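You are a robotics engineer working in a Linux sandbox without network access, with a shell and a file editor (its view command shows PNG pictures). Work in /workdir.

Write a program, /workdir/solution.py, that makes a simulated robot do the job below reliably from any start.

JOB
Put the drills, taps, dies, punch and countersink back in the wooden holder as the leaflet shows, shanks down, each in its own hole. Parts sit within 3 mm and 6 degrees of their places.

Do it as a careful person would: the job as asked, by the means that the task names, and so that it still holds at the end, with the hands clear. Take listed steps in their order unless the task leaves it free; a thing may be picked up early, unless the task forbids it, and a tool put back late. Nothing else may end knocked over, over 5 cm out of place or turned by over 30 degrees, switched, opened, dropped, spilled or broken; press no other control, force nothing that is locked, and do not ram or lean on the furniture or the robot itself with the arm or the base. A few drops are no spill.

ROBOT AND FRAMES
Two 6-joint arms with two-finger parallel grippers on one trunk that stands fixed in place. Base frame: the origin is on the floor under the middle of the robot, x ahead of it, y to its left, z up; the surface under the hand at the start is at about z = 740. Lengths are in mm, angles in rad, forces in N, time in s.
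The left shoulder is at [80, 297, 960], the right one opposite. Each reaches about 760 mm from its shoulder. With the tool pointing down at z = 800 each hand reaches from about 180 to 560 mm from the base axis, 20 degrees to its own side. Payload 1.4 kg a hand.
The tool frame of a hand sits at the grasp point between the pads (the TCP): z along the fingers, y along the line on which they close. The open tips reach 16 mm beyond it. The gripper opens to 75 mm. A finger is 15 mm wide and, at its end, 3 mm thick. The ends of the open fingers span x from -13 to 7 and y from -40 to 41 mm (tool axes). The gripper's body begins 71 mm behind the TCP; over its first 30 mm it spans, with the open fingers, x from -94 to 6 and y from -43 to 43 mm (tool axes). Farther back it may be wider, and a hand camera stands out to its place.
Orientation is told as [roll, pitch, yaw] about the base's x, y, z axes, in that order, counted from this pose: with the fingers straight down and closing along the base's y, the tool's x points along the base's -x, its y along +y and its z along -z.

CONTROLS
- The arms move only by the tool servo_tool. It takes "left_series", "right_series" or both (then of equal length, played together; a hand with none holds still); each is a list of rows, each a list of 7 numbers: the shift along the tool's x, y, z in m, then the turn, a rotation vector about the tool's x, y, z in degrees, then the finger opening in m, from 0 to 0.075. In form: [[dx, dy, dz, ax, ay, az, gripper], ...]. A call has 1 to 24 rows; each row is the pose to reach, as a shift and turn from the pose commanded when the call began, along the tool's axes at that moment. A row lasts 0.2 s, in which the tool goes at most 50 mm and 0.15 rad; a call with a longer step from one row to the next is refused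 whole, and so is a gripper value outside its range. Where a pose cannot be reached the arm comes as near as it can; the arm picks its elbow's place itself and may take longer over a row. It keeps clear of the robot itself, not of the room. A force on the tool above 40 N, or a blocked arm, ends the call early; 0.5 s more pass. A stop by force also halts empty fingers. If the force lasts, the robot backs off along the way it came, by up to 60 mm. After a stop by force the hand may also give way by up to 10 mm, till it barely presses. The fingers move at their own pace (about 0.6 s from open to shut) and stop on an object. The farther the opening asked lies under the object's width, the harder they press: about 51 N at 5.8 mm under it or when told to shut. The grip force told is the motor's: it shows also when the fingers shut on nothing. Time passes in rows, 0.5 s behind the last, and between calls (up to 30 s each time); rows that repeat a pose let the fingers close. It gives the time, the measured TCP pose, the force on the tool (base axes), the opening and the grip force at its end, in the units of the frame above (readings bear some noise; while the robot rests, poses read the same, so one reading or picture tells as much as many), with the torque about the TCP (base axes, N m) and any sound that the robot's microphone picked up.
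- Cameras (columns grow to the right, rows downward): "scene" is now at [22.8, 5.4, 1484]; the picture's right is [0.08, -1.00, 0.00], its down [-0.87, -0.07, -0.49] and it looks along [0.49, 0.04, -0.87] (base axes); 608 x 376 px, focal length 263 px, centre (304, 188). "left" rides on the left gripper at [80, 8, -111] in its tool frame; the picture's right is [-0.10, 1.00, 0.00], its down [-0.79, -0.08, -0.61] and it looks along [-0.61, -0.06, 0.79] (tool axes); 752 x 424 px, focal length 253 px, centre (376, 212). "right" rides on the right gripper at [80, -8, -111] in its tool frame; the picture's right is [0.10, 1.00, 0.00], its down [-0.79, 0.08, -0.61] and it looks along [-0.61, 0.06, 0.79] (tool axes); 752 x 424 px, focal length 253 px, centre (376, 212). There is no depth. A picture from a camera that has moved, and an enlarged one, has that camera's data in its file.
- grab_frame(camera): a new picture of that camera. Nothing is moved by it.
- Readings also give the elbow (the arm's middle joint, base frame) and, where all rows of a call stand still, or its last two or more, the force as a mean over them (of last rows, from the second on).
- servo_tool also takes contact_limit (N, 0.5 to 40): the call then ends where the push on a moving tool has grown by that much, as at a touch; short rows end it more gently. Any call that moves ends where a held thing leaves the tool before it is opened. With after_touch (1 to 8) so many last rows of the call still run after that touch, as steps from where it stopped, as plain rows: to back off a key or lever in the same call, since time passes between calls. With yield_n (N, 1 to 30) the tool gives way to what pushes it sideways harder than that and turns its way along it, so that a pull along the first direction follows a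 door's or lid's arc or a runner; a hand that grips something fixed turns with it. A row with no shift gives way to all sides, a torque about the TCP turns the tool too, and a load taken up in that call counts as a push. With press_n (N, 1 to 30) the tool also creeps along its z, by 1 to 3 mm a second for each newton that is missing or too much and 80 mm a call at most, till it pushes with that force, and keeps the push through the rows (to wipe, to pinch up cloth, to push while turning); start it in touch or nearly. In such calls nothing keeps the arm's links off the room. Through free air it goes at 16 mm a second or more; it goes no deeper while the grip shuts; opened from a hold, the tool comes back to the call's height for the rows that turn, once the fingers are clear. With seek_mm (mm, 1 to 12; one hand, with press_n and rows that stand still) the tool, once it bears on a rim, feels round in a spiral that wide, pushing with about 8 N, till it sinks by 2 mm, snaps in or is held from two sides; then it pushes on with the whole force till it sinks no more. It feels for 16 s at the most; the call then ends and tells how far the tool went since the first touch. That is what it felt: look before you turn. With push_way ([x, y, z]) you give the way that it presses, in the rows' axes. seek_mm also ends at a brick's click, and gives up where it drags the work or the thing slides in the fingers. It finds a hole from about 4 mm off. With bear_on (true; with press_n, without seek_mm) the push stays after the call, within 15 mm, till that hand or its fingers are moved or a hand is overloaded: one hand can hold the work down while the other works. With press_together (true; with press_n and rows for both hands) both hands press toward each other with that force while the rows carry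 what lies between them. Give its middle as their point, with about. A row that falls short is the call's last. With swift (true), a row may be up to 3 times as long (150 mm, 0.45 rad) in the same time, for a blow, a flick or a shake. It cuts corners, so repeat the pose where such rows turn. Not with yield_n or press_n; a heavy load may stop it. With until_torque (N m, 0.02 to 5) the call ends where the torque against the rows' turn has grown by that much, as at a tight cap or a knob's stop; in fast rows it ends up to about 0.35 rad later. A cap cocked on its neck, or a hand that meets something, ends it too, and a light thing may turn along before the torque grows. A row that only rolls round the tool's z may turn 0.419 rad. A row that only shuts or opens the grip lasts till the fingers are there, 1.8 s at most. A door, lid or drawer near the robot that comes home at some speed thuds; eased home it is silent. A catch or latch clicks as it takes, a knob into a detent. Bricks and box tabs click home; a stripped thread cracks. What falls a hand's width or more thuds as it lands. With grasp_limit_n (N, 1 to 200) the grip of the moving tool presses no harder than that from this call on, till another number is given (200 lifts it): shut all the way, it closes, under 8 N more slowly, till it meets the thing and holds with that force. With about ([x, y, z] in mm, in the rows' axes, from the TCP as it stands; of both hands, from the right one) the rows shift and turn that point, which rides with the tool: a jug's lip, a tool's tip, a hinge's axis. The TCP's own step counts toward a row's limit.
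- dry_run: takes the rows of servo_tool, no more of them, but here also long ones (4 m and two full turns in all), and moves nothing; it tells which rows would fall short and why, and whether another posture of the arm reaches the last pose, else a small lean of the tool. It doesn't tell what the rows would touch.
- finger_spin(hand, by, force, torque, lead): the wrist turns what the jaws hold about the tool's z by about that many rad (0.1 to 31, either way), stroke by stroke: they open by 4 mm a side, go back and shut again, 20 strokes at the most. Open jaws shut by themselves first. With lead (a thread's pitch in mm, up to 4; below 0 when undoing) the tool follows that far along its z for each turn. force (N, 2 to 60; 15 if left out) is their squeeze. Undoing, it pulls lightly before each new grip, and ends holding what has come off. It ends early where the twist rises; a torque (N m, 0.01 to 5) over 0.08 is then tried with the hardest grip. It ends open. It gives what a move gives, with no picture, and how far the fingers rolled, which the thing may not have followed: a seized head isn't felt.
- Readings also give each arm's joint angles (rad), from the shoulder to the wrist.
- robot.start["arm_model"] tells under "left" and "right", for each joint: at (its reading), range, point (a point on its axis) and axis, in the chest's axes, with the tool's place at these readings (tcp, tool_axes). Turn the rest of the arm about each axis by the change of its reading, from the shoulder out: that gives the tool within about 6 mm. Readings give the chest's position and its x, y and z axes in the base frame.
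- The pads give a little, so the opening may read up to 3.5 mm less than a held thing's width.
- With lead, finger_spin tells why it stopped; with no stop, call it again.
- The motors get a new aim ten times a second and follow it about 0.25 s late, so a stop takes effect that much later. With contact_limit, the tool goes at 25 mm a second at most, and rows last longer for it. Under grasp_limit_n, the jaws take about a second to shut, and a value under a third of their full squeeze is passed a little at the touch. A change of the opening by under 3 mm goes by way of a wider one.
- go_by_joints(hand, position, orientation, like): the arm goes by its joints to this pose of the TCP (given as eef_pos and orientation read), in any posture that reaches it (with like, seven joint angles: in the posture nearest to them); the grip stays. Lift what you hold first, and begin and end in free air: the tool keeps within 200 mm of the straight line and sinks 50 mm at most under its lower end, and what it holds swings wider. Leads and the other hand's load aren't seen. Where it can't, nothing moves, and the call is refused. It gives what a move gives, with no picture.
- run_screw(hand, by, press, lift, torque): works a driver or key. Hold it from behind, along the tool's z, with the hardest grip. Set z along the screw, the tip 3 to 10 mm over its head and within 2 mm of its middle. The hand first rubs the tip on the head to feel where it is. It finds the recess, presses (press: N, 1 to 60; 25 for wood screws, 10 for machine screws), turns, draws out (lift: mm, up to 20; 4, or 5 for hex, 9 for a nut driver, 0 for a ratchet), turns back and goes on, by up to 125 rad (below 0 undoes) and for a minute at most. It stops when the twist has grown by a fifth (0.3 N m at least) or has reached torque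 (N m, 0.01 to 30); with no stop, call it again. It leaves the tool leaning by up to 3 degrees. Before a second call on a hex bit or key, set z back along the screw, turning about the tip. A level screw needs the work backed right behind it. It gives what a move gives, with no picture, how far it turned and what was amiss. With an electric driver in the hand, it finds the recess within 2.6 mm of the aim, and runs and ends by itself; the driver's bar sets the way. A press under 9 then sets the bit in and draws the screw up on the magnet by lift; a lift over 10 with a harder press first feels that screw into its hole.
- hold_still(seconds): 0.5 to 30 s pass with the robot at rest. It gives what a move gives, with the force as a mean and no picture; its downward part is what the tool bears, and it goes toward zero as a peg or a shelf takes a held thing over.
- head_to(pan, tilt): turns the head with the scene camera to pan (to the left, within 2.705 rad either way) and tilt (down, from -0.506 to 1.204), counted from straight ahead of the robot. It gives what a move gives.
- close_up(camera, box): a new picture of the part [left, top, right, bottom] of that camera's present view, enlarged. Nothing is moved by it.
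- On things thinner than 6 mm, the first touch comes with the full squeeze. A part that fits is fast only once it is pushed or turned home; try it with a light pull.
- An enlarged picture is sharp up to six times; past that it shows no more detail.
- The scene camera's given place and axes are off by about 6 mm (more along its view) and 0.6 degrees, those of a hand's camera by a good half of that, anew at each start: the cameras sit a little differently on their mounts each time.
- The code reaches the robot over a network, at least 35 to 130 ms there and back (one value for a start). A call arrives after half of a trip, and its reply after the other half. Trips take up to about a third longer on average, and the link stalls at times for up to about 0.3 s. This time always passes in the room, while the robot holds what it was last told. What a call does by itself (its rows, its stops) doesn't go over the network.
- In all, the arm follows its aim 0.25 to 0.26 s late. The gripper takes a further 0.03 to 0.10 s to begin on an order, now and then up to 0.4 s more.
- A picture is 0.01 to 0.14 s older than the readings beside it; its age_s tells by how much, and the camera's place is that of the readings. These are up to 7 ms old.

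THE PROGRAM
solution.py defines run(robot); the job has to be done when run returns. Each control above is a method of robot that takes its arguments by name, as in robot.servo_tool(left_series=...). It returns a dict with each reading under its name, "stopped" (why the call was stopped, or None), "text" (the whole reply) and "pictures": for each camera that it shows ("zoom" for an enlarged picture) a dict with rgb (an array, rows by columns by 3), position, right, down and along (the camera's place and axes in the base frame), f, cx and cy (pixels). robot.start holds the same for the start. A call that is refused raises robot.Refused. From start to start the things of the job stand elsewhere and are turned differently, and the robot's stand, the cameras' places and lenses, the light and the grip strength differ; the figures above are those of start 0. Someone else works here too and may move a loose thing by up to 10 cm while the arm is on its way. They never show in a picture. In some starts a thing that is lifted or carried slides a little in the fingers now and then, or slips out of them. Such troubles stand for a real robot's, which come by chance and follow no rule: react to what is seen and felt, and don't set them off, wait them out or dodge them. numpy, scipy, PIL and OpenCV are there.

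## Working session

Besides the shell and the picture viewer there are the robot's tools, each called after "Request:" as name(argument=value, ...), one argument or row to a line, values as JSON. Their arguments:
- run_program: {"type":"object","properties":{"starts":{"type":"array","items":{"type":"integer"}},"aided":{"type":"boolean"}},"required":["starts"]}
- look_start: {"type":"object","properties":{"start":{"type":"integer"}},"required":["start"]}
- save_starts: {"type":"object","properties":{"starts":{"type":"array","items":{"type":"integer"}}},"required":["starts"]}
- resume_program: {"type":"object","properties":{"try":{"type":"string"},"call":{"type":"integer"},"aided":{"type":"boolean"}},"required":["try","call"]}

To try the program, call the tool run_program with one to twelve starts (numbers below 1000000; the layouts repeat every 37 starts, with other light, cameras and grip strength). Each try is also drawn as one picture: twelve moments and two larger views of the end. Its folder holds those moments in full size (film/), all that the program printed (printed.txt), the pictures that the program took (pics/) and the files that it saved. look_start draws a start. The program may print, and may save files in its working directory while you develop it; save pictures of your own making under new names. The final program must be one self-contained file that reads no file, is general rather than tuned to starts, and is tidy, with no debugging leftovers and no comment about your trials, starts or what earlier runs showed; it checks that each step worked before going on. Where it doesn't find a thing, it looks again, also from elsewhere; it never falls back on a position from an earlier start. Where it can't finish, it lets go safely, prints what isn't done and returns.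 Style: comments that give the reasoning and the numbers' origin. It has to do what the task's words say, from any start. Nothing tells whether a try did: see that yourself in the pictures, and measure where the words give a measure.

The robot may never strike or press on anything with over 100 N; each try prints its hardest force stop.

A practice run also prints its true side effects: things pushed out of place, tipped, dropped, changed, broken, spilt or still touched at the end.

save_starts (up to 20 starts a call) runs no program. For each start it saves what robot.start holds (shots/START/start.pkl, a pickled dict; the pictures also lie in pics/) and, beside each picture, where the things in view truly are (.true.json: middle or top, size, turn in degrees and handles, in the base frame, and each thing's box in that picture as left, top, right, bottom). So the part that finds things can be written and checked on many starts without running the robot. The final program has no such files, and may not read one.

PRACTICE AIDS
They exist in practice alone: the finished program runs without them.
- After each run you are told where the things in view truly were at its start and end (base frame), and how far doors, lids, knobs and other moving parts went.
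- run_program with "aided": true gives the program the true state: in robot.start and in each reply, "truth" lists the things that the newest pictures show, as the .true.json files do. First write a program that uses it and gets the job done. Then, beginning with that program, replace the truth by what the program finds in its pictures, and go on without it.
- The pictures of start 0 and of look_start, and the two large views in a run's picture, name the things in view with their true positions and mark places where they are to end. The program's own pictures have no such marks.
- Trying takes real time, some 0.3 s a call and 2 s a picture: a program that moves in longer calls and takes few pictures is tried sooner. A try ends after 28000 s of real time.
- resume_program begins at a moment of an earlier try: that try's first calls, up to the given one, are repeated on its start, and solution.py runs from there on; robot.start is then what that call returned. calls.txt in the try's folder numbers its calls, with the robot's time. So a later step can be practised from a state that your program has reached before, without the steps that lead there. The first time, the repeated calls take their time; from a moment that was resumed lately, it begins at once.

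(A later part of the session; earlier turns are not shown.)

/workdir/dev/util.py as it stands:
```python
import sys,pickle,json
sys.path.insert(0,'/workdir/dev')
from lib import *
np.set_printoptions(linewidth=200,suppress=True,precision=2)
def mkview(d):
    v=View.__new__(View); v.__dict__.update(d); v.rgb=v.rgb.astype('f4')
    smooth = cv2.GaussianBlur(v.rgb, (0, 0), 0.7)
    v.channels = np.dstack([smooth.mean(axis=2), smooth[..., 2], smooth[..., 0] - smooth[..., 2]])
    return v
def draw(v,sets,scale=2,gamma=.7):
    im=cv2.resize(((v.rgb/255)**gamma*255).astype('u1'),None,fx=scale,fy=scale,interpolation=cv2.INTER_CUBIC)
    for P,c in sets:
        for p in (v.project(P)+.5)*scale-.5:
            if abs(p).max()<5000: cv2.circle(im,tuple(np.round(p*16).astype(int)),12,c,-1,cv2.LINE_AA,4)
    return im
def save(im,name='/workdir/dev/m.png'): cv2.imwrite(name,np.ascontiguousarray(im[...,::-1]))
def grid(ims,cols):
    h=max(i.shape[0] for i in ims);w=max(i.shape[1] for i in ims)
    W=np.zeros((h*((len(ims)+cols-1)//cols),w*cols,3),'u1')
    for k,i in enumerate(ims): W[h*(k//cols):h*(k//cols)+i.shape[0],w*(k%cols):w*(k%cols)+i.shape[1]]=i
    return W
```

```bash
cd /workdir/dev; cat src/55_strays.py; cat tt.py; python3 tt.py 027_start58 630 880 "M8 die" 2>&1 | cut -c1-200 | head -120
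```

```text
# ---------------------------------------------------------------------------------------
# Finding a part that has fallen or been pushed
# ---------------------------------------------------------------------------------------

STRAY_RANGE = 180.0     # a peg that topples off the rack can roll about this far
STRAY_SCORE = 0.75      # shadows and edges reach about 0.65 in refine(), the part itself 0.8 to 1.7


def free_holes(bench, part):
    """The floor, depth and radius of each empty hole into which the part can fall."""
    holes = [(bench.home_of(other), other.depth, other.shank + BORE_PLAY / 2) for other in bench.parts
             if other.place != "seat" and (other is part or "die" not in (other.kind, part.kind))]
    if part.kind != "die" and bench.rack.pose is not None:
        holes += [(carry(bench.rack.pose, other.slot), RACK_TOP - RACK_FLOOR, other.shank + RACK_PLAY / 2)
                  for other in bench.rack.parts if other.place != "rack"]
    return [hole for hole in holes if hole[2] > part.shank]


def in_holes(bench, part):
    """Feet and axes of the part in those holes, leaning as far as they let it."""
    leans = np.vstack([np.zeros(3), ring(6) / 2, ring(12)])
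    return np.transpose([(floor - (radius - part.shank) * lean, unit(2 * (radius - part.shank) * lean + depth * UP))
                         for floor, depth, radius in free_holes(bench, part) for lean in leans], (1, 0, 2))


def standing(bench, part, spots):
    """Feet and axes of the part standing on whatever is at these spots."""
    rims = spots[:, None] + 0.9 * part.shank * ring(6)
    return np.c_[spots[:, :2], bench.surface(rims).max(axis=1)], UP


def lying(bench, part, spots, yaws):
    """Feet and axes of the part lying with its middle over each spot and toward each yaw. It comes
    to rest on that pair of points, one on either half, which holds its middle highest."""
    ways = np.tile(np.c_[np.cos(yaws), np.sin(yaws), 0 * yaws], (len(spots), 1))
    spots = np.repeat(spots, len(yaws), axis=0)
    along = np.array([-0.48, -0.3, -0.1, 0.1, 0.26, 0.48]) * part.length
    lowest = bench.surface(spots[:, None] + along[:, None] * ways[:, None]) + part.radius_at(along + part.length / 2)
    first, second = lattice(range(3), range(3, 6)).T.astype(int)
    slopes = (lowest[:, second] - lowest[:, first]) / (along[second] - along[first])
    middles = lowest[:, first] - slopes * along[first]
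    best = np.arange(len(spots)), middles.argmax(axis=1)
    axes = unit(ways + slopes[best][:, None] * UP)
    return np.c_[spots[:, :2], middles[best]] - part.length / 2 * axes, axes


def cover_known(bench, view):
    """Cover what could pass for a peg: the grippers, the leaflet, the pegs whose place is known,
    and the bench's edges and the sides of the holder and the rack, which show as dark bands."""
    bench.cover_grippers(view)
    for x, y in product(np.arange(BENCH_FRONT, BENCH_BACK, 50), np.arange(BENCH_LEFT, BENCH_RIGHT, -50)):
        if y == BENCH_LEFT:
            view.cover(carry(bench.holder.pose, block((x, x + 50), (y - 4, y + 6), (0,)).reshape(-1, 3)))
        if x == BENCH_FRONT:
            view.cover(carry(bench.holder.pose, block((x - 6, x + 4), (y - 50, y), (-30, 0)).reshape(-1, 3)))
    for thing in bench.things()[1:]:
        if thing in (bench.holder, bench.rack):
            eye = carry(inverse(thing.pose), view.eye)
            for solid, floor in zip(thing.solids[::-1], (0, LOWER_TIER)):
                for normal, level in zip(solid.normals, solid.levels):
                    if abs(normal[2]) < 0.1 and normal @ eye + level > 0:
                        side = solid.corners[np.abs(solid.corners @ normal + level) < 0.1]
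                        view.cover(carry(thing.pose, np.maximum(side, (-np.inf, -np.inf, floor * (normal[0] < -0.9)))))
        else:
            view.cover(carry(thing.pose, np.vstack([solid.corners for solid in thing.solids])))


def evidence(bench, views, part, rests, width, sunk):
    """How much the views speak for each of these rests. What is hidden counts neither way."""
    feet, axes = rests
    middles, total = feet + (part.length + sunk) / 2 * axes, 0.0
    for view in views:
        poses = facing(feet, axes, view.eye)
        eye = carry(inverse(poses[len(poses) // 2]), view.eye)
        marks = part.marks(eye) if part.kind == "die" else part.flanks(sunk)
        scores = scan(view, marks, poses, width, toll=0.45) - 0.4 * part.off_colour(view, poses)
        total += scores * bench.in_sight(view.eye, middles, bench.parts + bench.arms)
    return total


def likely_rests(bench, views, part, centre):
    """The poses round `centre` at which the views suggest the part, with their scores."""
    def best(rests, count, width, sunk=0.0):
        poses = facing(*rests, views[0].eye) @ frame(None, part.length / 2 * UP)
        found = peaks(poses, evidence(bench, views, part, rests, width, sunk), count, 12)
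        return [(score, middle @ frame(None, -part.length / 2 * UP)) for score, middle in found]

    def spots(middle, half, step):
        grid = lattice(steps(half, step), steps(half, step), [0])
        return middle + grid[np.linalg.norm(grid, axis=1) <= 1.1 * half]

    seen = spots(centre, STRAY_RANGE, 4)
    seen = seen[bench.surroundings.on_bench(seen, 3)]
    found = best(in_holes(bench, part), 2, 1.8, part.depth)
    for _, pose in best(standing(bench, part, seen), 3, 2.5):
        found += best(standing(bench, part, spots(pose[:3, 3], 4, 1)), 1, 1.8)
    if part.kind != "die":
        for _, pose in best(lying(bench, part, seen, np.radians(np.arange(0, 360, 7.5))), 6, 2.8):
            near = spots(carry(pose, part.length / 2 * UP), 8, 1)
            found += best(lying(bench, part, near, bearing(pose[:3, 2]) + np.radians(steps(8, 2))), 1, 1.8)
    return found


def refine(bench, views, part, pose):
    """Fit the part to enlarged views from a pose that is a few mm and degrees off. Gives how
    well it suits them, from about 0 to 1, and the pose."""
    sunk = max(bench.surface(pose[None, :3, 3])[0] - pose[2, 3], 0) if not lies(pose) else 0
    sunk *= sunk > 10
    leans = lattice(steps(0.12, 0.03), steps(0.12, 0.03), [1])
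    shifts = lattice(steps(3, 1), steps(3, 1), steps(2, 2) if sunk or part.kind == "die" else steps(8, 1))
    for width in (1.5, 1.0):
        middles = part.middle(pose) + shifts @ pose[:3, :3].T
        rests = middles - part.length / 2 * pose[:3, 2], pose[:3, 2]
        middle = middles[np.argmax(evidence(bench, views, part, rests, width, sunk) - 0.003 * np.abs(shifts).sum(1))]
        axes = unit(leans @ pose[:3, :3].T)
        rests = middle - part.length / 2 * axes, axes
        scores = evidence(bench, views, part, rests, width, sunk) - 0.1 * np.abs(leans[:, :2]).sum(1)
        pose = facing(*rests, views[0].eye)[np.argmax(scores)]
    pose, _, shares, shown = bench.measure(views, part, pose, doubt(1.5, 1.5, 0.04, 0.04), 1.5, slack=0.5)
    rough = 0.0
    if part.kind in ("drill", "tap") and lies(pose):
        rough = sum(part.roughness(view, pose, lambda points: view.shows(view.project(points))
                                   & bench.in_sight(view.eye, points)) for view in views)
    trace("refine", carry(inverse(bench.holder.pose), part.middle(pose)).round(), round(tilt(pose)), round(np.degrees(bearing(pose[:3, 2]))), np.array([scores.max(), min(shares), shown, rough]))
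    # A leaning pose can cover a lying peg in one view, and is the rarer of the two.
    leaning = 15 < tilt(pose) < 78 or tilt(pose) > 102
    return scores.max() + 0.5 * min(shares) + 0.15 * np.clip(rough, -2, 1) - 0.15 * leaning, pose


def find_stray(bench, lookers, part, centre):
    """Search round `centre` with the cameras of these arms. Gives the part's pose, or None."""
    def look(*enlarged):
        views = [bench.look(arm, *enlarged) for arm in lookers]
        for view in views:
            cover_known(bench, view)
        return views

    likely = sorted(likely_rests(bench, look(), part, centre), key=lambda entry: -entry[0])
    spots, close, found = [], [], [(STRAY_SCORE, None)]
    for score, pose in likely[:9]:
        if score < likely[0][0] - 0.45:
            break
        middle = part.middle(pose)
        near = [views for spot, views in zip(spots, close) if norm(spot - middle) < 25]
        if not near:
            spots.append(middle)
            close.append(look(middle, 3.5))
        ends = [pose]
        if part.kind in ("drill", "tap") and lies(pose):
            ends.append(pose @ frame(turn([np.pi, 0, 0]), part.length * UP))
        found += [refine(bench, (near or close)[-1], part, pose) for pose in ends]
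    return max(found, key=lambda entry: entry[0])[1]
# tt.py RUN FROM TO NAME [skip-regex]: trace with true pose of one part (true holder frame)
from off import *
import re
def true_holder(T,S):
    P={p.name:p for p in make_parts()}; A=[];Bq=[]
    for name,p in P.items():
        if S['things'][name][1]=='seat' and p.kind!='die':
            t=next((true_of(T,n,name) for n in sorted(T,reverse=True) if true_of(T,n,name)),None)
            if t: A.append(p.seat[:2]); Bq.append(t['centre'][:2])
    A=np.array(A);Bq=np.array(Bq); H=S['things']['Holder'][0]
    if len(A)<3: return H
    a=A-A.mean(0);b=Bq-Bq.mean(0); yaw=np.arctan2((a[:,0]*b[:,1]-a[:,1]*b[:,0]).sum(),(a*b).sum())
    F=flat_frame(0,0,740,yaw); F[:2,3]=Bq.mean(0)-F[:2,:2]@A.mean(0); return F
if __name__=='__main__':
    run,D,T,S=load(sys.argv[1]+'*'); a,b=int(sys.argv[2]),int(sys.argv[3]); name=next(n for n in TN if sys.argv[4] in n)
    skip=sys.argv[5] if len(sys.argv)>5 else 'orient|gold|refine|die [0-9]'
    H=inverse(true_holder(T,S)); last=None; lines={}
    for l in open(run+'/trace.txt'):
        m=re.match(r'#(\d+) ',l)
        if m and not re.search(skip,l): lines.setdefault(int(m[1]),[]).append(l.rstrip()[:130])
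    for n in range(a,b+1):
        t=true_of(T,n,name)
        if t:
            c=carry(H,t['centre'])
            if last is None or norm(c-last)>1: print(f'   true@{n}',c.round(1),'tilt',round(t['tilt']),'yaw',round(t['yaw'])); last=c
        for l in lines.get(n,[]): print(l)
   true@630 [ -33.8 -326.8    4. ] tilt 0 yaw 119
#630 load [0.87 1] [0.01 -0.02 -0] [0 -0]
#630 hover miss [-1.38 1.4 5.6]
#633 load [0.87 0.99] [-0 0.01 0.01] [-0.03 0.03]
#633 hover miss [-0.13 -0.2 3.39]
#635 sunk [0.06 -0.3 -4.82] [1.8 0.4 3]
#639 check M10 die [0.95 0.84] 0.67
#639 settle M10 die [-0.07 -0.36 -0.07] 1.23
#639 grip M8 die [right 40 40]
#642 examine M8 die [-35.31 -327.61 0] [-0.08 -0.05 0.03] [0.85 1]
#645 examine M8 die [-35.39 -327.42 0] [-0.06 -0.03 0.04] [0.87 1]
#645 pick miss [1.3 0.12 0.79]
#648 STOPPED 648 stopped in row 1 (right hand): the held thing left the tool; the commanded pose is now the measured one
#648 SETBACK the left arm was stopped: stopped in row 1 (right hand): the held thing left the tool; the commanded pose is now the 
#650 LOST M8 die [-32.95 -327.53 33.23] 0
   true@654 [ -22.8 -324.8    4. ] tilt 0 yaw 119
#657 settle M8 die [24.53 -324.39 -13.88] 1.98
#657 grip M8 die [right 40 40]
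#660 examine M8 die [-24.7 -324.47 -0] [-0.03 -0.01 0] [0.89 1]
#662 examine M8 die [-25.03 -324.8 -0] [-0.05 0.06 -0.13] [0.89 1]
#662 pick miss [0.39 -0.61 2.51]
#664 examine M8 die [-24.95 -324.44 -0] [0.11 0.08 0.01] [0.86 1]
#664 pick miss [1.82 -0.4 -0.76]
#667 SETBACK the M8 die is not between the fingers
   true@673 [  98.1 -308.7    4. ] tilt 0 yaw 137
```

```bash
cd /workdir/dev; sed -n 640,680p ../runs/027_start58/calls.txt | cut -c1-200; grep -nE "^#(6[4-9][0-9]|7[0-9][0-9]) " ../runs/027_start58/trace.txt | grep -vE "orient" | cut -c1-160 | head -70; cat harness.py; cat off.py
```

```text
640 559.2 s servo_tool
641 559.3 s grab_frame
642 559.4 s close_up
643 560.3 s servo_tool
644 561.2 s servo_tool
645 561.3 s close_up
646 563.0 s servo_tool
647 564.1 s servo_tool
648 565.3 s servo_tool
649 566.3 s servo_tool
650 567.4 s servo_tool
651 568.4 s servo_tool
652 570.6 s servo_tool
653 572.9 s servo_tool
654 573.0 s grab_frame
655 573.1 s grab_frame
656 573.3 s close_up
657 573.4 s close_up
658 576.4 s servo_tool
659 576.4 s grab_frame
660 576.5 s close_up
661 577.8 s servo_tool
662 577.8 s close_up
663 579.1 s servo_tool
664 579.2 s close_up
665 580.9 s servo_tool
666 582.2 s servo_tool
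667 583.2 s servo_tool
668 584.1 s servo_tool
669 587.4 s servo_tool
670 590.2 s servo_tool
671 592.7 s servo_tool
672 596.0 s servo_tool
673 596.1 s grab_frame
674 596.2 s grab_frame
675 596.4 s close_up
676 596.5 s close_up
677 596.7 s close_up
678 596.8 s close_up
679 597.0 s close_up
680 597.0 s close_up
672:#642 examine M8 die [-35.31 -327.61 0] [-0.08 -0.05 0.03] [0.85 1]
673:#642 die 0.26
675:#645 examine M8 die [-35.39 -327.42 0] [-0.06 -0.03 0.04] [0.87 1]
676:#645 die 0.33
677:#645 pick miss [1.3 0.12 0.79]
678:#646 gap M8 die 23.6
679:#648 STOPPED 648 stopped in row 1 (right hand): the held thing left the tool; the commanded pose is now the measured one
680:#648 SETBACK the left arm was stopped: stopped in row 1 (right hand): the held thing left the tool; the commanded pose is now the measured one
681:#650 LOST M8 die [-32.95 -327.53 33.23] 0
686:#657 refine [-23 -324 5] 2 36 [0.52 0.86 1 0]
687:#657 settle M8 die [24.53 -324.39 -13.88] 1.98
688:#657 grip M8 die [right 40 40]
691:#660 examine M8 die [-24.7 -324.47 -0] [-0.03 -0.01 0] [0.89 1]
692:#660 die 0.27
694:#662 examine M8 die [-25.03 -324.8 -0] [-0.05 0.06 -0.13] [0.89 1]
695:#662 die 0.34
696:#662 pick miss [0.39 -0.61 2.51]
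698:#664 examine M8 die [-24.95 -324.44 -0] [0.11 0.08 0.01] [0.86 1]
699:#664 die 0.31
700:#664 pick miss [1.82 -0.4 -0.76]
701:#665 gap M8 die 0
702:#667 SETBACK the M8 die is not between the fingers
707:#676 refine [-76 -158 21] 7 92 [0.09 0.24 0.58 0]
709:#678 refine [-49 -2 20] 21 78 [0.13 0.49 0.81 0]
712:#680 refine [-4 -208 34] 2 -66 [0.11 0.49 0.53 0]
715:#682 refine [96 -310 5] 11 95 [0.03 0.48 0.52 0]
720:#688 refine [-5 -206 34] 3 -61 [0.11 0.25 0.58 0]
721:#688 refine [-9 -215 35] 6 -156 [-0 0.23 0.67 0]
724:#690 refine [32 -163 37] 2 -38 [0.06 0.19 0.89 0]
726:#692 refine [-48 -1 18] 8 -74 [0 0.07 0.29 0]
731:#698 refine [-81 -157 22] 3 -69 [0.15 0.13 0.83 0]
734:#700 refine [-23 -215 39] 2 49 [-0 0.17 1 0]
735:#700 refine [-15 -213 39] 2 -5 [0 0.4 0.92 0]
738:#702 refine [-48 0 18] 0 0 [0 0 0 0]
743:#708 refine [-48 2 21] 10 85 [0.07 0.21 0.66 0]
744:#708 refine [-57 -7 20] 0 89 [0 0.12 0.64 0]
745:#708 refine [-50 0 25] 5 -111 [0.06 0.35 0.83 0]
746:#708 refine [-51 -1 16] 3 101 [0 0.78 0.64 0]
751:#714 refine [-52 -2 20] 17 -60 [0.08 0.09 0.77 0]
754:#716 refine [119 159 7] 2 10 [0.12 0.4 1 0]
757:#718 refine [7 0 33] 5 -88 [0.03 0.22 0.61 0]
758:#718 refine [136 173 1] 7 -117 [0 0.27 1 0]
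763:#724 refine [-48 0 16] 14 -9 [0 0.35 0.55 0]
766:#726 refine [128 149 1] 14 16 [0.05 0.51 1 0]
769:#728 refine [46 176 6] 6 -67 [-0.07 0.26 0.69 0]
770:#728 refine [-48 0 17] 4 -149 [0 0.42 0.65 0]
775:#734 refine [-48 -0 18] 8 -62 [0 0.37 0.62 0]
777:#736 refine [-218 261 2] 12 128 [-0.04 0.15 1 0]
778:#736 refine [-208 267 2] 13 22 [-0.16 0.13 1 0]
781:#738 refine [-149 196 2] 11 129 [-0.09 0.19 0.85 0]
786:#744 refine [-82 -158 19] 7 108 [0 0.31 0.79 0]
788:#746 refine [-49 -2 20] 21 76 [0.1 0.46 0.82 0]
791:#748 refine [-5 -207 36] 4 -130 [0.1 0.32 0.59 0]
794:#750 refine [101 -309 1] 2 -85 [0 0.99 0.51 0]
799:#756 refine [-11 -214 37] 5 -115 [0.03 0.25 0.86 0]
800:#756 refine [-5 -207 34] 13 -61 [0.08 0.38 0.64 0]
802:#758 refine [-49 -1 20] 18 49 [0.02 0.44 0.35 0]
803:#758 refine [7 -213 37] 4 91 [0.02 0.34 0.63 0]
808:#764 refine [-81 -157 19] 8 26 [0.12 0.26 0.77 0]
811:#766 refine [-11 -201 37] 6 -167 [-0.06 0.36 0.94 0]
812:#766 refine [-22 -213 39] 5 33 [0.01 0.2 1 0]
815:#768 refine [-48 0 18] 0 0 [0 0 0 0]
820:#774 refine [-47 -1 18] 9 157 [0 0.26 0.65 0]
821:#774 refine [-55 0 19] 4 75 [0 0.27 0.64 0]
822:#774 refine [-49 -1 16] 3 -82 [0 0.36 0.64 0]
823:#774 refine [-30 9 19] 4 34 [0 0.25 0.5 0]
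828:#780 refine [119 159 6] 5 -179 [0.12 0.41 1 0]
831:#782 refine [-50 2 19] 12 -57 [0 0.06 0.63 0]
834:#784 refine [26 13 35] 5 -109 [0.05 0.2 0.82 0]
835:#784 refine [138 173 1] 10 -119 [-0.01 0.2 1 0]


# ---- dev harness ----
import sys, copy, pickle, time, traceback, json
_run = run
class Counted:
    def __init__(s, r): s.r = r; s.n = 0; s.start = r.start; s.Refused = r.Refused; s.clock = 0
    def __getattr__(s, name):
        f = getattr(s.r, name)
        def g(*a, **k):
            s.n += 1; out = f(*a, **k); s.clock = out.get('clock', s.clock)
            if 'truth' in out and name in ('grab_frame','close_up'): TRUTH[s.n] = out['truth']
            if out.get('stopped'): trace('STOPPED', s.n, out['stopped'])
            t = out.get('text', '')
            for l in t.splitlines():
                if any(w in l.lower() for w in ('sound', 'thud', 'click', 'short', 'heard')): trace('TEXT', s.n, l[:200])
            return out
        return g
LOG = []; TRUTH = {}; DUMPS = []
def snap(b):
    return dict(things={getattr(t,'name',type(t).__name__):(t.pose, getattr(t,'place',None), t.spread) for t in (b.holder,b.rack,b.leaflet,*b.parts)},
                arms=[dict({k:v for k,v in vars(a).items() if k in ('angles','error','spread','gap','opening','mount','hold','aim','told','mount_share')}, load=a.load and a.load.name) for a in b.arms])
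def run(robot):
    R = Counted(robot); t0 = time.time(); pickle.dump(dict(robot.start), open('start.pkl', 'wb'))
    _trace = globals()['trace']
    globals()['trace'] = lambda *a: _trace(f'#{R.n}', *a)
    _pic, _meas = Arm.picture, Bench.measure
    def pic(self, *a, **k):
        v = _pic(self, *a, **k); v.n = R.n; return v
    def meas(self, views, thing, *a, **k):
      out = _meas(self, views, thing, *a, **k)
      for view in views:
        e = self.visible(view, thing, out[0])
        LOG.append((getattr(view, 'n', -1), view.camera, getattr(thing, 'name', 'rack'), out[0], min(out[2]), carry(out[0], e.points).astype('f4')))
      return out
    Arm.picture, Bench.measure = pic, meas
    _vol = Job.views_of_load
    def vol(self, arm, lookers):
        views = _vol(self, arm, lookers)
        DUMPS.append((sys._getframe(1).f_code.co_name, arm.side, [(v.n, v.camera) for v in views], copy.deepcopy(snap(self.bench))))
        return views
    Job.views_of_load = vol
    _ex = Bench.examine
    def ex(self, arm, view, part, rough, level):
        if level < 4: DUMPS.append(('examine', arm.side, [(view.n, view.camera)], copy.deepcopy(snap(self)), part.name))
        self.seen = rough
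        out = _ex(self, arm, view, part, rough, level)
        LOG.append((view.n, view.camera, part.name, self.seen, out[0], carry(self.seen, self.visible(view, part, self.seen).points).astype('f4')))
        return out
    Bench.examine = ex
    G = globals(); _rf, _lr = G['refine'], G['likely_rests']
    def rf(bench, views, part, pose):
        out = _rf(bench, views, part, pose)
        DUMPS.append(('refine', None, [(v.n, v.camera) for v in views], copy.deepcopy(snap(bench)), part.name, pose, out))
        for view in views: LOG.append((view.n, view.camera, part.name, out[1], out[0], carry(out[1], bench.visible(view, part, out[1]).points).astype('f4')))
        return out
    def lr(bench, views, part, centre):
        DUMPS.append(('stray', None, [(v.n, v.camera) for v in views], copy.deepcopy(snap(bench)), part.name, centre))
        return _lr(bench, views, part, centre)
    G['refine'], G['likely_rests'] = rf, lr
    _init = Job.__init__; J = []
    def init(self, r): _init(self, r); J.append(self)
    Job.__init__ = init
    try: _run(R)
    except BaseException as e:
        TRACE.append(traceback.format_exc()); print('EXC', repr(e)[:150])
    finally:
        open('trace.txt', 'w').write('\n'.join(TRACE) + '\n')
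        b = J[0].bench
        pickle.dump((LOG, b.holder.pose), open('log.pkl', 'wb'))
        pickle.dump((DUMPS, TRUTH, snap(b)), open('dumps.pkl', 'wb'))
        print('calls', R.n, 'clock', round(R.clock), 'real', round(time.time() - t0), 'seated', sum(p.place == 'seat' for p in b.parts), 'setbacks', sum('SETBACK' in l for l in TRACE), 'lost', sum('LOST' in l for l in TRACE))
# offline helpers: rebuild a Bench from a dump
from util import *
from ov import getview
import glob
class FakeRobot:
    def __init__(s,start): s.start=start
def load(run):
    run=glob.glob(f'/workdir/runs/{run}')[0]
    D,T,S=pickle.load(open(run+'/dumps.pkl','rb')); return run,D,T,S
_st={}
def bench_of(run,snap):
    s=run+'/start.pkl' if glob.glob(run+'/start.pkl') else f"/workdir/shots/{int(run.split('start')[-1])%37}/start.pkl"
    if s not in _st: _st[s]=Bench(FakeRobot(pickle.load(open(s,'rb'))))
    B=_st[s]; names={getattr(t,'name',type(t).__name__):t for t in (B.holder,B.rack,B.leaflet,*B.parts)}
    for n,(pose,place,spread) in snap['things'].items():
        t=names[n]; t.pose=None if pose is None else pose.copy(); t.spread=spread
        if isinstance(t,Part): t.place=place
    for a,d in zip(B.arms,snap['arms']):
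        for k,v in d.items(): setattr(a,k,v.copy() if hasattr(v,'copy') else v)
        a.load=names.get(d['load'])
    B.names=names; B.rack.put(B.rack.pose)
    J=Job.__new__(Job); J.bench=B; J.planner=Planner(B); B.things()
    return B,J
TN=dict(zip(['6.8 mm drill','8.5 mm drill','10.2 mm drill','14 mm drill','M8 tap','M10 tap','M12 tap','M16 tap','M8 die','M10 die','M12 die','M16 die','punch','countersink'],
  [f'{a} {b}' for b in ('twist drill','thread tap','thread die') for a in ('smallest','small','large','largest')]+['red dot punch','gold countersink']))
def true_of(T,n,name):
    return next((t for t in T.get(n,[]) if t['name']==TN[name]),None)
```

```bash
cd /workdir/dev; cat src/60_moves.py
```

```text
# ---------------------------------------------------------------------------------------
# Planning: how to hold a part, from where to look, and by which way to go
# ---------------------------------------------------------------------------------------

PINCH = np.array([1.5, 0.0, 12.5])      # a part's axis runs through here, between the tips
FINGER_END = np.array([(6.0, 0.0, 16.0), (-6.0, 0.0, 16.0)])    # the two corners of a tip
PICK_ROOM, RELEASE_ROOM = 15.0, 8.0     # how much wider than the part the fingers open
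ARMS_APART = 25.0
FULL_SCORE = 17.0


def grip_heights(part):
    """How high over the part's foot the fingers may end, each with its cost: over the holder when
    it is home, and on the part's thickest stretch. A low die is only started into its pocket. The
    countersink is held by its head, by less of it where it stands right against the holder."""
    if part.kind == "die":
        return [(min(0.4 * part.length, 6.0), 0)]
    if part.kind == "countersink":
        return [(31, 0), (35.5, 6)]
    highest = {"drill": part.length - 24, "tap": part.length - 18, "punch": 48}[part.kind]
    return [(height, 0) for height in np.unique([min(highest, part.depth + 14), highest])[::-1]]


def grip_height(hold):
    """How high over the foot of a part, held at `hold`, the fingers end."""
    return carry(inverse(hold), FINGER_END)[:, 2].min()


def nominal_hold(lean, height, beyond=None):
    """The pose in the tool's frame of a part that stands upright when the hand has that lean.
    The tips reach `beyond` its axis if that is given."""
    axes, way = hand_axes(0, lean), np.sign(lean)
    ends = FINGER_END @ axes.T
    ahead = (axes @ PINCH)[0] if beyond is None else way * ((way * ends[:, 0]).max() - beyond)
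    return inverse(frame(axes, (-ahead, 0, height - ends[:, 2].min())))


def holds_for(part, start, goal):
    """The holds to be tried for taking the part from one pose to another, each with its cost."""
    if not lies(start):
        # At 30 degrees the hand's camera sees the foot well and the body clears the pegs.
        return [(abs(lean - 30) / 10 + cost, nominal_hold(lean, height))
                for height, cost in grip_heights(part) for lean in (30, 40, 20, 50, 55, 10, 57, 60, 0)]
    # Between lying and upright the hand turns by 90 degrees, and it can lean by 33 one way and by
    # 60 the other before its body or its camera meets the bench. To lay a peg down again, any
    # lean will do. A low grip is near a long drill's centre of mass.
    leans = (90, -90, 110, -110, 70, -70, 130, -130, 145, -145) if goal is None or lies(goal) else (57, 49)
    heights = sorted(height for height, cost in grip_heights(part) if not cost) + [20, 2]
    heights += [part.length - 10] * (part.kind in ("drill", "tap"))
    return [(abs(abs(lean) - abs(leans[0])) / 15 + rank, nominal_hold(lean, height, min(part.radius_at(height + 9), 7)))
            for lean in leans for rank, height in enumerate(heights)]


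def centred(hold):
    """The hold once the closing jaws have drawn the part into their middle plane."""
    grip = grip_height(hold) + 4
    along = unit(hold[:3, 2] * [1, 0, 1])
    return frame(turn(np.cross(hold[:3, 2], along)) @ hold[:3, :3], carry(hold, grip * UP) * [1, 0, 1] - grip * along)


def holding(hold, pose):
    """The tool's pose that puts a part, held at `hold`, along the z of `pose`, with the jaws
    closing along its y."""
    along = hold[:3, 2]
    forward = unit(np.cross((0, 1, 0), along))
    axes = pose[:3, :3] @ [forward, np.cross(along, forward), along]
    return frame(axes, pose[:3, 3] - axes @ hold[:3, 3])


class Obstacles:
    """The things as they stand now, but for some. Slim parts count as points against the
    gripper's solids, and the large things as solids against its skin."""

    def __init__(self, bench, but=(), home=()):
        """The parts `home` count as put back, and so does one that has gone missing, as it may
        have fallen into its hole."""
        self.large = [(inverse(thing.pose), thing.solids) for thing in bench.things() if not isinstance(thing, Part)]
        skins = [part.skin + bench.home_of(part) if part in home or part.pose is None else carry(part.pose, part.skin)
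                 for part in bench.parts if part not in but and (part.place or part.last is not None)]
        self.points = np.vstack([np.zeros((0, 3)), *skins])

    def clearance(self, arm, pose, angles, opening, enough, laden=False):
        """The least distance of the arm from them (with its load if laden), up to `enough`."""
        bodies = [(pose, gripper_solids(round(opening)), gripper_skin(round(opening)))]
        if laden and arm.load:
            bodies.append((pose @ arm.hold, arm.load.solids, arm.load.skin))
        links = arm.balls(angles)[0][2:LINK_BALLS]
        least = min(arm.off_trunk(angles, opening, enough), cdist(links, self.points).min(initial=np.inf) - LINK_RADIUS)
        for back, solids in self.large:
            for solid in solids:
                least = min(least, solid.clearance(carry(back, links), LINK_RADIUS + enough) - LINK_RADIUS)
        for body, own_solids, skin in bodies:
            for solids, points in [(own_solids, carry(inverse(body), self.points)),
                                   *((solids, carry(back @ body, skin)) for back, solids in self.large)]:
                least = min(least, *(solid.clearance(points, enough) for solid in solids))
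        return least


class Planner:
    def __init__(self, bench):
        self.bench = bench
        # After a setback the costs of the grips are shuffled by so much, so that others get a turn.
        self.whim, self.chance = 0.0, np.random.default_rng(0)

    def other(self, arm):
        return next(other for other in self.bench.arms if other is not arm)

    def apart(self, arm, angles, others=None):
        """The distance of the arm at these angles from the other one, in any of its postures."""
        other = self.other(arm)
        centres, radii = arm.balls(angles)
        balls = [other.balls(posture) for posture in others or [other.angles]]
        return min((cdist(centres, far) - radii[:, None] - far_radii).min() for far, far_radii in balls)

    # --- grips ---

    def stance(self, arm, part, hold, rest, opening, obstacles):
        """How the arm can best put the part on the axis of the pose `rest` or take it from there,
        going straight down and up. Gives a score, which is negative if it cannot, and that pose
        spun for holding()."""
        foot = rest[:3, 3]
        if lies(rest):
            level = facing(foot[None], rest[:3, 2], foot - np.sign(hold[0, 2]) * UP)[0]
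            spins, dislike = steps(30, 15), 0.2
        else:
            level = facing(foot[None], rest[:3, 2], arm.base)[0]
            spins, dislike = steps(70, 10), 0.05
        best = (-1.0, level)
        for spin in sorted(spins, key=abs):
            spun = level @ flat_frame(0, 0, 0, np.radians(spin))
            lowest = holding(hold, spun)
            # At a die or a lying peg the lower tip is meant to come down on the surface.
            spared = 6 + opening / 2 * abs(lowest[2, 1]) if part.kind == "die" or lies(rest) else 0
            ceiling = score = FULL_SCORE - dislike * abs(spin)
            angles = None
            for lift in (spared, 25, 70):
                if score <= best[0]:
                    break
                pose = shifted(lowest, lift * UP)
                angles, room = arm.angles_for(pose, angles)
                clear = obstacles.clearance(arm, pose, angles, opening, 9) if room > 0.03 else 0
                # Room of 9 mm and 0.2 rad is all that the errors of a move can use up.
                score = min(score, ceiling - 9 + clear - 20 * max(0.2 - room, 0) if clear > 2.5 else -1)
                if any(solid.hides((pose @ arm.mount)[:3, 3], foot[None], 8)[0] for solid in arm.trunk):
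                    score = min(score, 0.5)
            if score > best[0]:
                best = (score, spun)
        return best

    def grip(self, part, start, goal, home=(), least=-30.0):
        """The best arm, pose of its tool and opening to take the part from the pose `start` to `goal`
        (or just up), with the parts `home` put back. None if there is none that scores over `least`."""
        obstacles, width = Obstacles(self.bench, [part], home), 2 * part.radius
        best = (least, None)
        arms = sorted(self.bench.arms, key=lambda arm: norm(start[:3, 3] - arm.base))
        for room, arm in product((PICK_ROOM, RELEASE_ROOM), arms):
            # An arm that reaches far across leaves the other one no room to watch.
            crossing = max(0, -start[1, 3] * np.sign(arm.base[1]) - 40) / 30
            for cost, hold in holds_for(part, start, goal):
                cost += crossing + 1.5 * (PICK_ROOM - room) + self.whim * self.chance.random()
                needed = max(best[0] + cost, 0)
                if needed >= FULL_SCORE:
                    continue
                score, spun = self.stance(arm, part, hold, start, width + room, obstacles)
                if score > needed and goal is not None:
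                    score = min(score, self.stance(arm, part, hold, goal, width + RELEASE_ROOM, obstacles)[0])
                if score > needed:
                    best = (score - cost, (arm, holding(hold, spun), width + room))
        return best[1]

    def layouts(self, part, like):
        """Poses in which the part can be put on the bench, well clear of its edge and all else,
        lying if it lies in the pose `like`: the nearest to that first."""
        bench, room = self.bench, part.length / 2 if lies(like) else part.radius
        spots = bench.free_spots(25, max(room + 12, 45), but=part)
        in_front = carry(inverse(bench.holder.pose), spots)[:, 0] < 30
        spots = spots[in_front & bench.surroundings.on_bench(spots, room + 28)]
        for spot in sorted(spots, key=lambda spot: norm(spot - like[:3, 3]))[::2]:
            rests = lying(bench, part, spot[None], np.arange(8) * np.pi / 4) if lies(like) else (spot[None], UP)
            yield from facing(*rests, spot + (-1, 0, 1000))

    def staging(self, part, home=()):
        """A grip that takes the part to a pose on the bench from which it can be put back with
        ease once the parts `home` are, and that pose. None if there is none."""
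        goal = frame(None, self.bench.home_of(part))
        if self.grip(part, part.pose, None):
            for rest in self.layouts(part, part.pose):
                grip = self.grip(part, rest, goal, home, least=10) and self.grip(part, part.pose, rest)
                if grip:
                    return grip, rest
        return None

    # --- looking ---

    def viewpoint(self, arm, points, distance, slant, across=None):
        """A pose from which the arm's camera sees the points, as nearly as can be from that
        distance and that many degrees off the vertical, and not along the heading `across`."""
        target, obstacles = points.mean(axis=0), Obstacles(self.bench)
        options = lattice(distance * np.array([1, 1.2, 1.45]), (15, 30, 45, 55, 65), steps(45, 15))
        costs = options[:, 0] / 80 + np.abs(options[:, 1] - slant) / 15 + np.abs(options[:, 2]) / 25
        for far, slant, swing in options[np.argsort(costs)]:
            heading = arm.heading_to(target) + swing
            eye = target - far * hand_axes(heading, slant)[:, 2]
            axes = hand_axes(heading, slant - 20)       # the fingers begin 28 degrees off the tool's z
            pose = frame(axes, eye - axes @ arm.mount[:3, 3])
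            angles, room = arm.angles_for(pose)
            # That high, the fingers also clear the tallest drill if it has not been found yet.
            if (room > 0.1 and pose[2, 3] > BENCH_Z + 140 and self.apart(arm, angles) > ARMS_APART + 15
                    and self.sees(arm, pose, points, across)
                    and obstacles.clearance(arm, pose, angles, 60, 25) >= 25):
                return pose
        return None

    def sees(self, arm, pose, points, across=None):
        """Whether the arm's camera, with the tool at pose, has the points in clear view. To add
        to a view along the heading `across`, it has to look from the side, and not too steeply."""
        eye = (pose @ arm.mount)[:3, 3]
        sight = points.mean(axis=0) - eye
        x, y, z = unit(sight) @ pose[:3, :3]
        aside = across is None or abs(np.sin(bearing(sight) - np.radians(across))) > 0.6 and sight[2] > -0.8 * norm(sight)
        return (aside and norm(sight) < 470 and 0.15 < -x / z < 0.48 and abs(y / z) < 0.5
                and self.bench.in_sight(eye, points, [arm, self.other(arm).load]).all())

    # --- ways ---

    @staticmethod
    def raised(arm, pose, level):
        """Straight above the pose, as near to that height as the arm reaches."""
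        lifts = np.arange(max(level - pose[2, 3], 0), 0, -12)
        return next((higher for higher in (shifted(pose, lift * UP) for lift in lifts)
                     if arm.angles_for(higher)[1] > 0.02), pose)

    def route(self, arm, goal, opening, shy):
        """Corners of a way to goal: straight up, across, and straight down; also the postures
        along it. It keeps off the other arm if shy. None if there is no way."""
        start, obstacles = arm.pose(), Obstacles(self.bench, [arm.load])
        least = min(ARMS_APART / 2, self.apart(arm, arm.angles) - 8) if shy else -np.inf

        for margin, rise, pull in lattice((16, 8, 3), np.arange(0, 200, 24), (0, 60, -60, 130)):
            level = min(start[2, 3], goal[2, 3]) + rise
            first, last = self.raised(arm, start, level), self.raised(arm, goal, level)
            # The shortest turn may pass a stop of the wrist, so the way is laid out by the joints.
            ends = arm.angles_for(first, arm.angles)[0], arm.angles_for(last)[0]
            corners = [first, *(arm.pose_at(angles) for angles in np.linspace(*ends, 5)[1:-1]), last]
            for corner, height in zip(corners[1:-1], np.linspace(first[2, 3], last[2, 3], 5)[1:]):
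                corner[:3, 3] += pull * unit((arm.base - corner[:3, 3]) * [1, 1, 0])
                corner[2, 3] = max(height, level)
            # Straight above a grip or a viewpoint there is no less room than at it.
            legs = [(pose, False) for pose in poses_along([start, first], 40)]
            legs += [(pose, True) for pose in (first, *poses_along(corners, 16))]
            legs += [(pose, False) for pose in poses_along([last, goal], 40)]
            postures = [arm.angles]
            for pose, across in legs:
                angles, room = arm.angles_for(pose, postures[-1])
                if (room < 0 or self.apart(arm, angles) < least
                        or across and obstacles.clearance(arm, pose, angles, opening, margin, True) < margin):
                    break
                postures.append(angles)
            else:
                return corners, postures
        return None

    def try_travel(self, arm, goal, opening=None, onward=(), shy=False):
        """Take the tool to goal; False if there is no way. Unless this arm is shy, an idle other
        arm makes way, also for the poses `onward`."""
        opening = arm.opening if opening is None else opening
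        widest, shy = max(opening, arm.gap), shy or self.other(arm).load is not None
        route = self.route(arm, goal, widest, shy)
        if route and not shy:
            postures = route[1] + [arm.angles_for(pose, route[1][-1])[0] for pose in onward]
            if min(self.apart(arm, angles) for angles in postures) < ARMS_APART:
                self.make_way(self.other(arm), postures)
                route = self.route(arm, goal, widest, shy=True)
        if route:
            self.follow(arm, route[0], goal, opening)
        return bool(route)

    def travel(self, arm, goal, opening=None, onward=()):
        if not self.try_travel(arm, goal, opening, onward):
            raise Setback("there is no free way")

    def follow(self, arm, corners, goal, opening):
        """Each leg is a move of its own, so that no corner is cut."""
        if corners[0][2, 3] - arm.pose()[2, 3] > 3:
            self.move(arm, corners[0])
        self.move(arm, *corners[1:], opening=opening)
        if corners[-1][2, 3] - goal[2, 3] > 3:
            self.move(arm, goal)

    def make_way(self, arm, postures=None):
        """Draw the arm back to its own side, clear of the other arm, or of those postures of it."""
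        obstacles = Obstacles(self.bench)
        for height, reach, swing in lattice((220, 170), (270, 220), (-15, 5, 25, 50)):
            heading = swing * np.sign(arm.base[1])
            spot = arm.base + turn([0, 0, np.radians(heading)]) @ (reach, 0, 0)
            goal = frame(hand_axes(heading, 5), (*spot[:2], BENCH_Z + height))
            angles, room = arm.angles_for(goal)
            if (room > 0 and self.apart(arm, angles, postures) > ARMS_APART + 10
                    and obstacles.clearance(arm, goal, angles, arm.gap, 16) >= 16):
                route = self.route(arm, goal, arm.gap, shy=True)
                if route:
                    return self.follow(arm, route[0], goal, arm.opening)

    @staticmethod
    def move(arm, *targets, **options):
        if not arm.move(*targets, **options):
            raise Setback(f"the {arm.side} arm was stopped: {arm.stopped}")
```

```bash
cd /workdir/runs; for r in 02[2-7]_start*; do [ -f $r/trace.txt ] && grep -HE "SETBACK|LOST" $r/trace.txt | sed 's/trace.txt://' | cut -c1-150; done | grep -E "^02[67]"; echo; grep -h "gap M8 die" 02[0-7]*/trace.txt | awk '{print $NF}' | tr '\n' ' '
```

```text
026_start49/#78 SETBACK the rack is not where it was
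026_start49/#84 SETBACK the rack is not where it was
026_start49/#92 SETBACK the rack is not where it was
026_start49/#97 SETBACK the rack is not where it was
026_start49/#105 SETBACK the rack is not where it was
027_start53/#33 SETBACK the left arm was stopped: out of reach
027_start58/#89 SETBACK the 10.2 mm drill cannot be put in as it is held
027_start58/#90 SETBACK the 10.2 mm drill cannot be put in as it is held
027_start58/#256 SETBACK the right arm was stopped: stopped in row 2 (left hand): the held thing left the tool; the commanded pose is now the measured
027_start58/#257 LOST M16 tap [-75.42 118.02 34.49] 0
027_start58/#500 SETBACK the M12 die is not where it was
027_start58/#648 SETBACK the left arm was stopped: stopped in row 1 (right hand): the held thing left the tool; the commanded pose is now the measured
027_start58/#650 LOST M8 die [-32.95 -327.53 33.23] 0
027_start58/#667 SETBACK the M8 die is not between the fingers
027_start69/#208 SETBACK the punch is not where it was
027_start69/#213 SETBACK the punch is not where it was
027_start69/#219 SETBACK the punch is not where it was
027_start69/#222 SETBACK the punch is not where it was
027_start69/#231 SETBACK the punch is not where it was
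027_start69/#240 SETBACK the punch is not where it was
027_start69/#244 SETBACK there is no free way
027_start69/#263 SETBACK the punch cannot be made out in the fingers
027_start69/#283 SETBACK the punch is not between the fingers
027_start69/#421 SETBACK the M16 tap is not between the fingers
027_start72/#215 SETBACK the left arm was stopped: stopped in row 1 (left hand): the held thing left the tool; the commanded pose is now the measured 
027_start72/#216 LOST M16 tap [-83.66 79.37 40.28] 0
027_start72/#244 SETBACK the right arm was stopped: stopped in row 2 (left hand): the held thing left the tool; the commanded pose is now the measured
027_start72/#245 LOST M16 tap [-85.86 81.51 37.66] 0
027_start76/#547 SETBACK the M8 die cannot be made out in the fingers
027_start76/#554 SETBACK the M8 die cannot be made out in the fingers
027_start76/#602 SETBACK the M8 die cannot be made out in the fingers
027_start76/#609 SETBACK the M8 die cannot be made out in the fingers

23.6 23.6 23.7 23.6 23.6 23.8 23.6 23.7 23.6 23.8 23.8 23.6 23.6 23.6 23.5 23.8 23.4 23.4 23.6 23.8 23.6 0 23.6 23.4 23.2 23.4 23.4 23.4 
```

```bash
cd /workdir/dev; cat ov.py; python3 ov.py 027_start58 1 2 664:M8_die 682:M8_die 750:M8_die 749:M8_die 2>&1 | tail -3
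```

```text
# ov.py RUNDIR scale cols n[:name][:crop]... : overlays of logged measurements
from util import *
import glob
from PIL import Image
def getview(run,n,cam=None):
    n-=sum(int(l.split()[0][1:])<n for l in open(run+'/trace.txt') if 'was refused' in l and l.startswith('#'))
    calls=[int(l.split()[0]) for l in open(run+'/calls.txt') if 'close_up' in l or 'grab_frame' in l]
    f=sorted(glob.glob(f'{run}/pics/*.png'),key=lambda f:int(f.split('/')[-1].split('_')[0]))[3:][calls.index(n)]; j=json.load(open(f[:-4]+'.json'))
    j['rgb']=np.array(Image.open(f).convert('RGB')); v=View(j)
    if cam is not None: v.camera=cam
    return v
if __name__=='__main__':
    run=glob.glob(f'/workdir/runs/{sys.argv[1]}*')[0]; LOG,H=pickle.load(open(run+'/log.pkl','rb')); sc=float(sys.argv[2]); ims=[]
    for a in sys.argv[4:]:
        n,name,crop=(a.split(':')+['',''])[:3]; n=int(n); E=[e for e in LOG if e[0]==n and name in e[2]]
        v=getview(run,n,E[-1][1] if E else None); im=draw(v,[(E[-1][5],(255,0,0))] if E else [],sc,.8)
        if crop and E:
            c=(v.project(E[-1][5]).mean(0)*sc).astype(int); h=int(int(crop)*sc); im=im[max(0,c[1]-h):c[1]+h,max(0,c[0]-h):c[0]+h]
        im=np.ascontiguousarray(im); cv2.putText(im,str(n),(3,14),0,.5,(0,0,255),1); ims.append(im)
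    save(grid(ims,int(sys.argv[3])))
```

```bash
cd /workdir/dev; python3 ov.py 027_start58 0.8 2 664:M8 682:M8 750:M8 749:M8 2>&1 | tail -3
```

```text
(no output)
```

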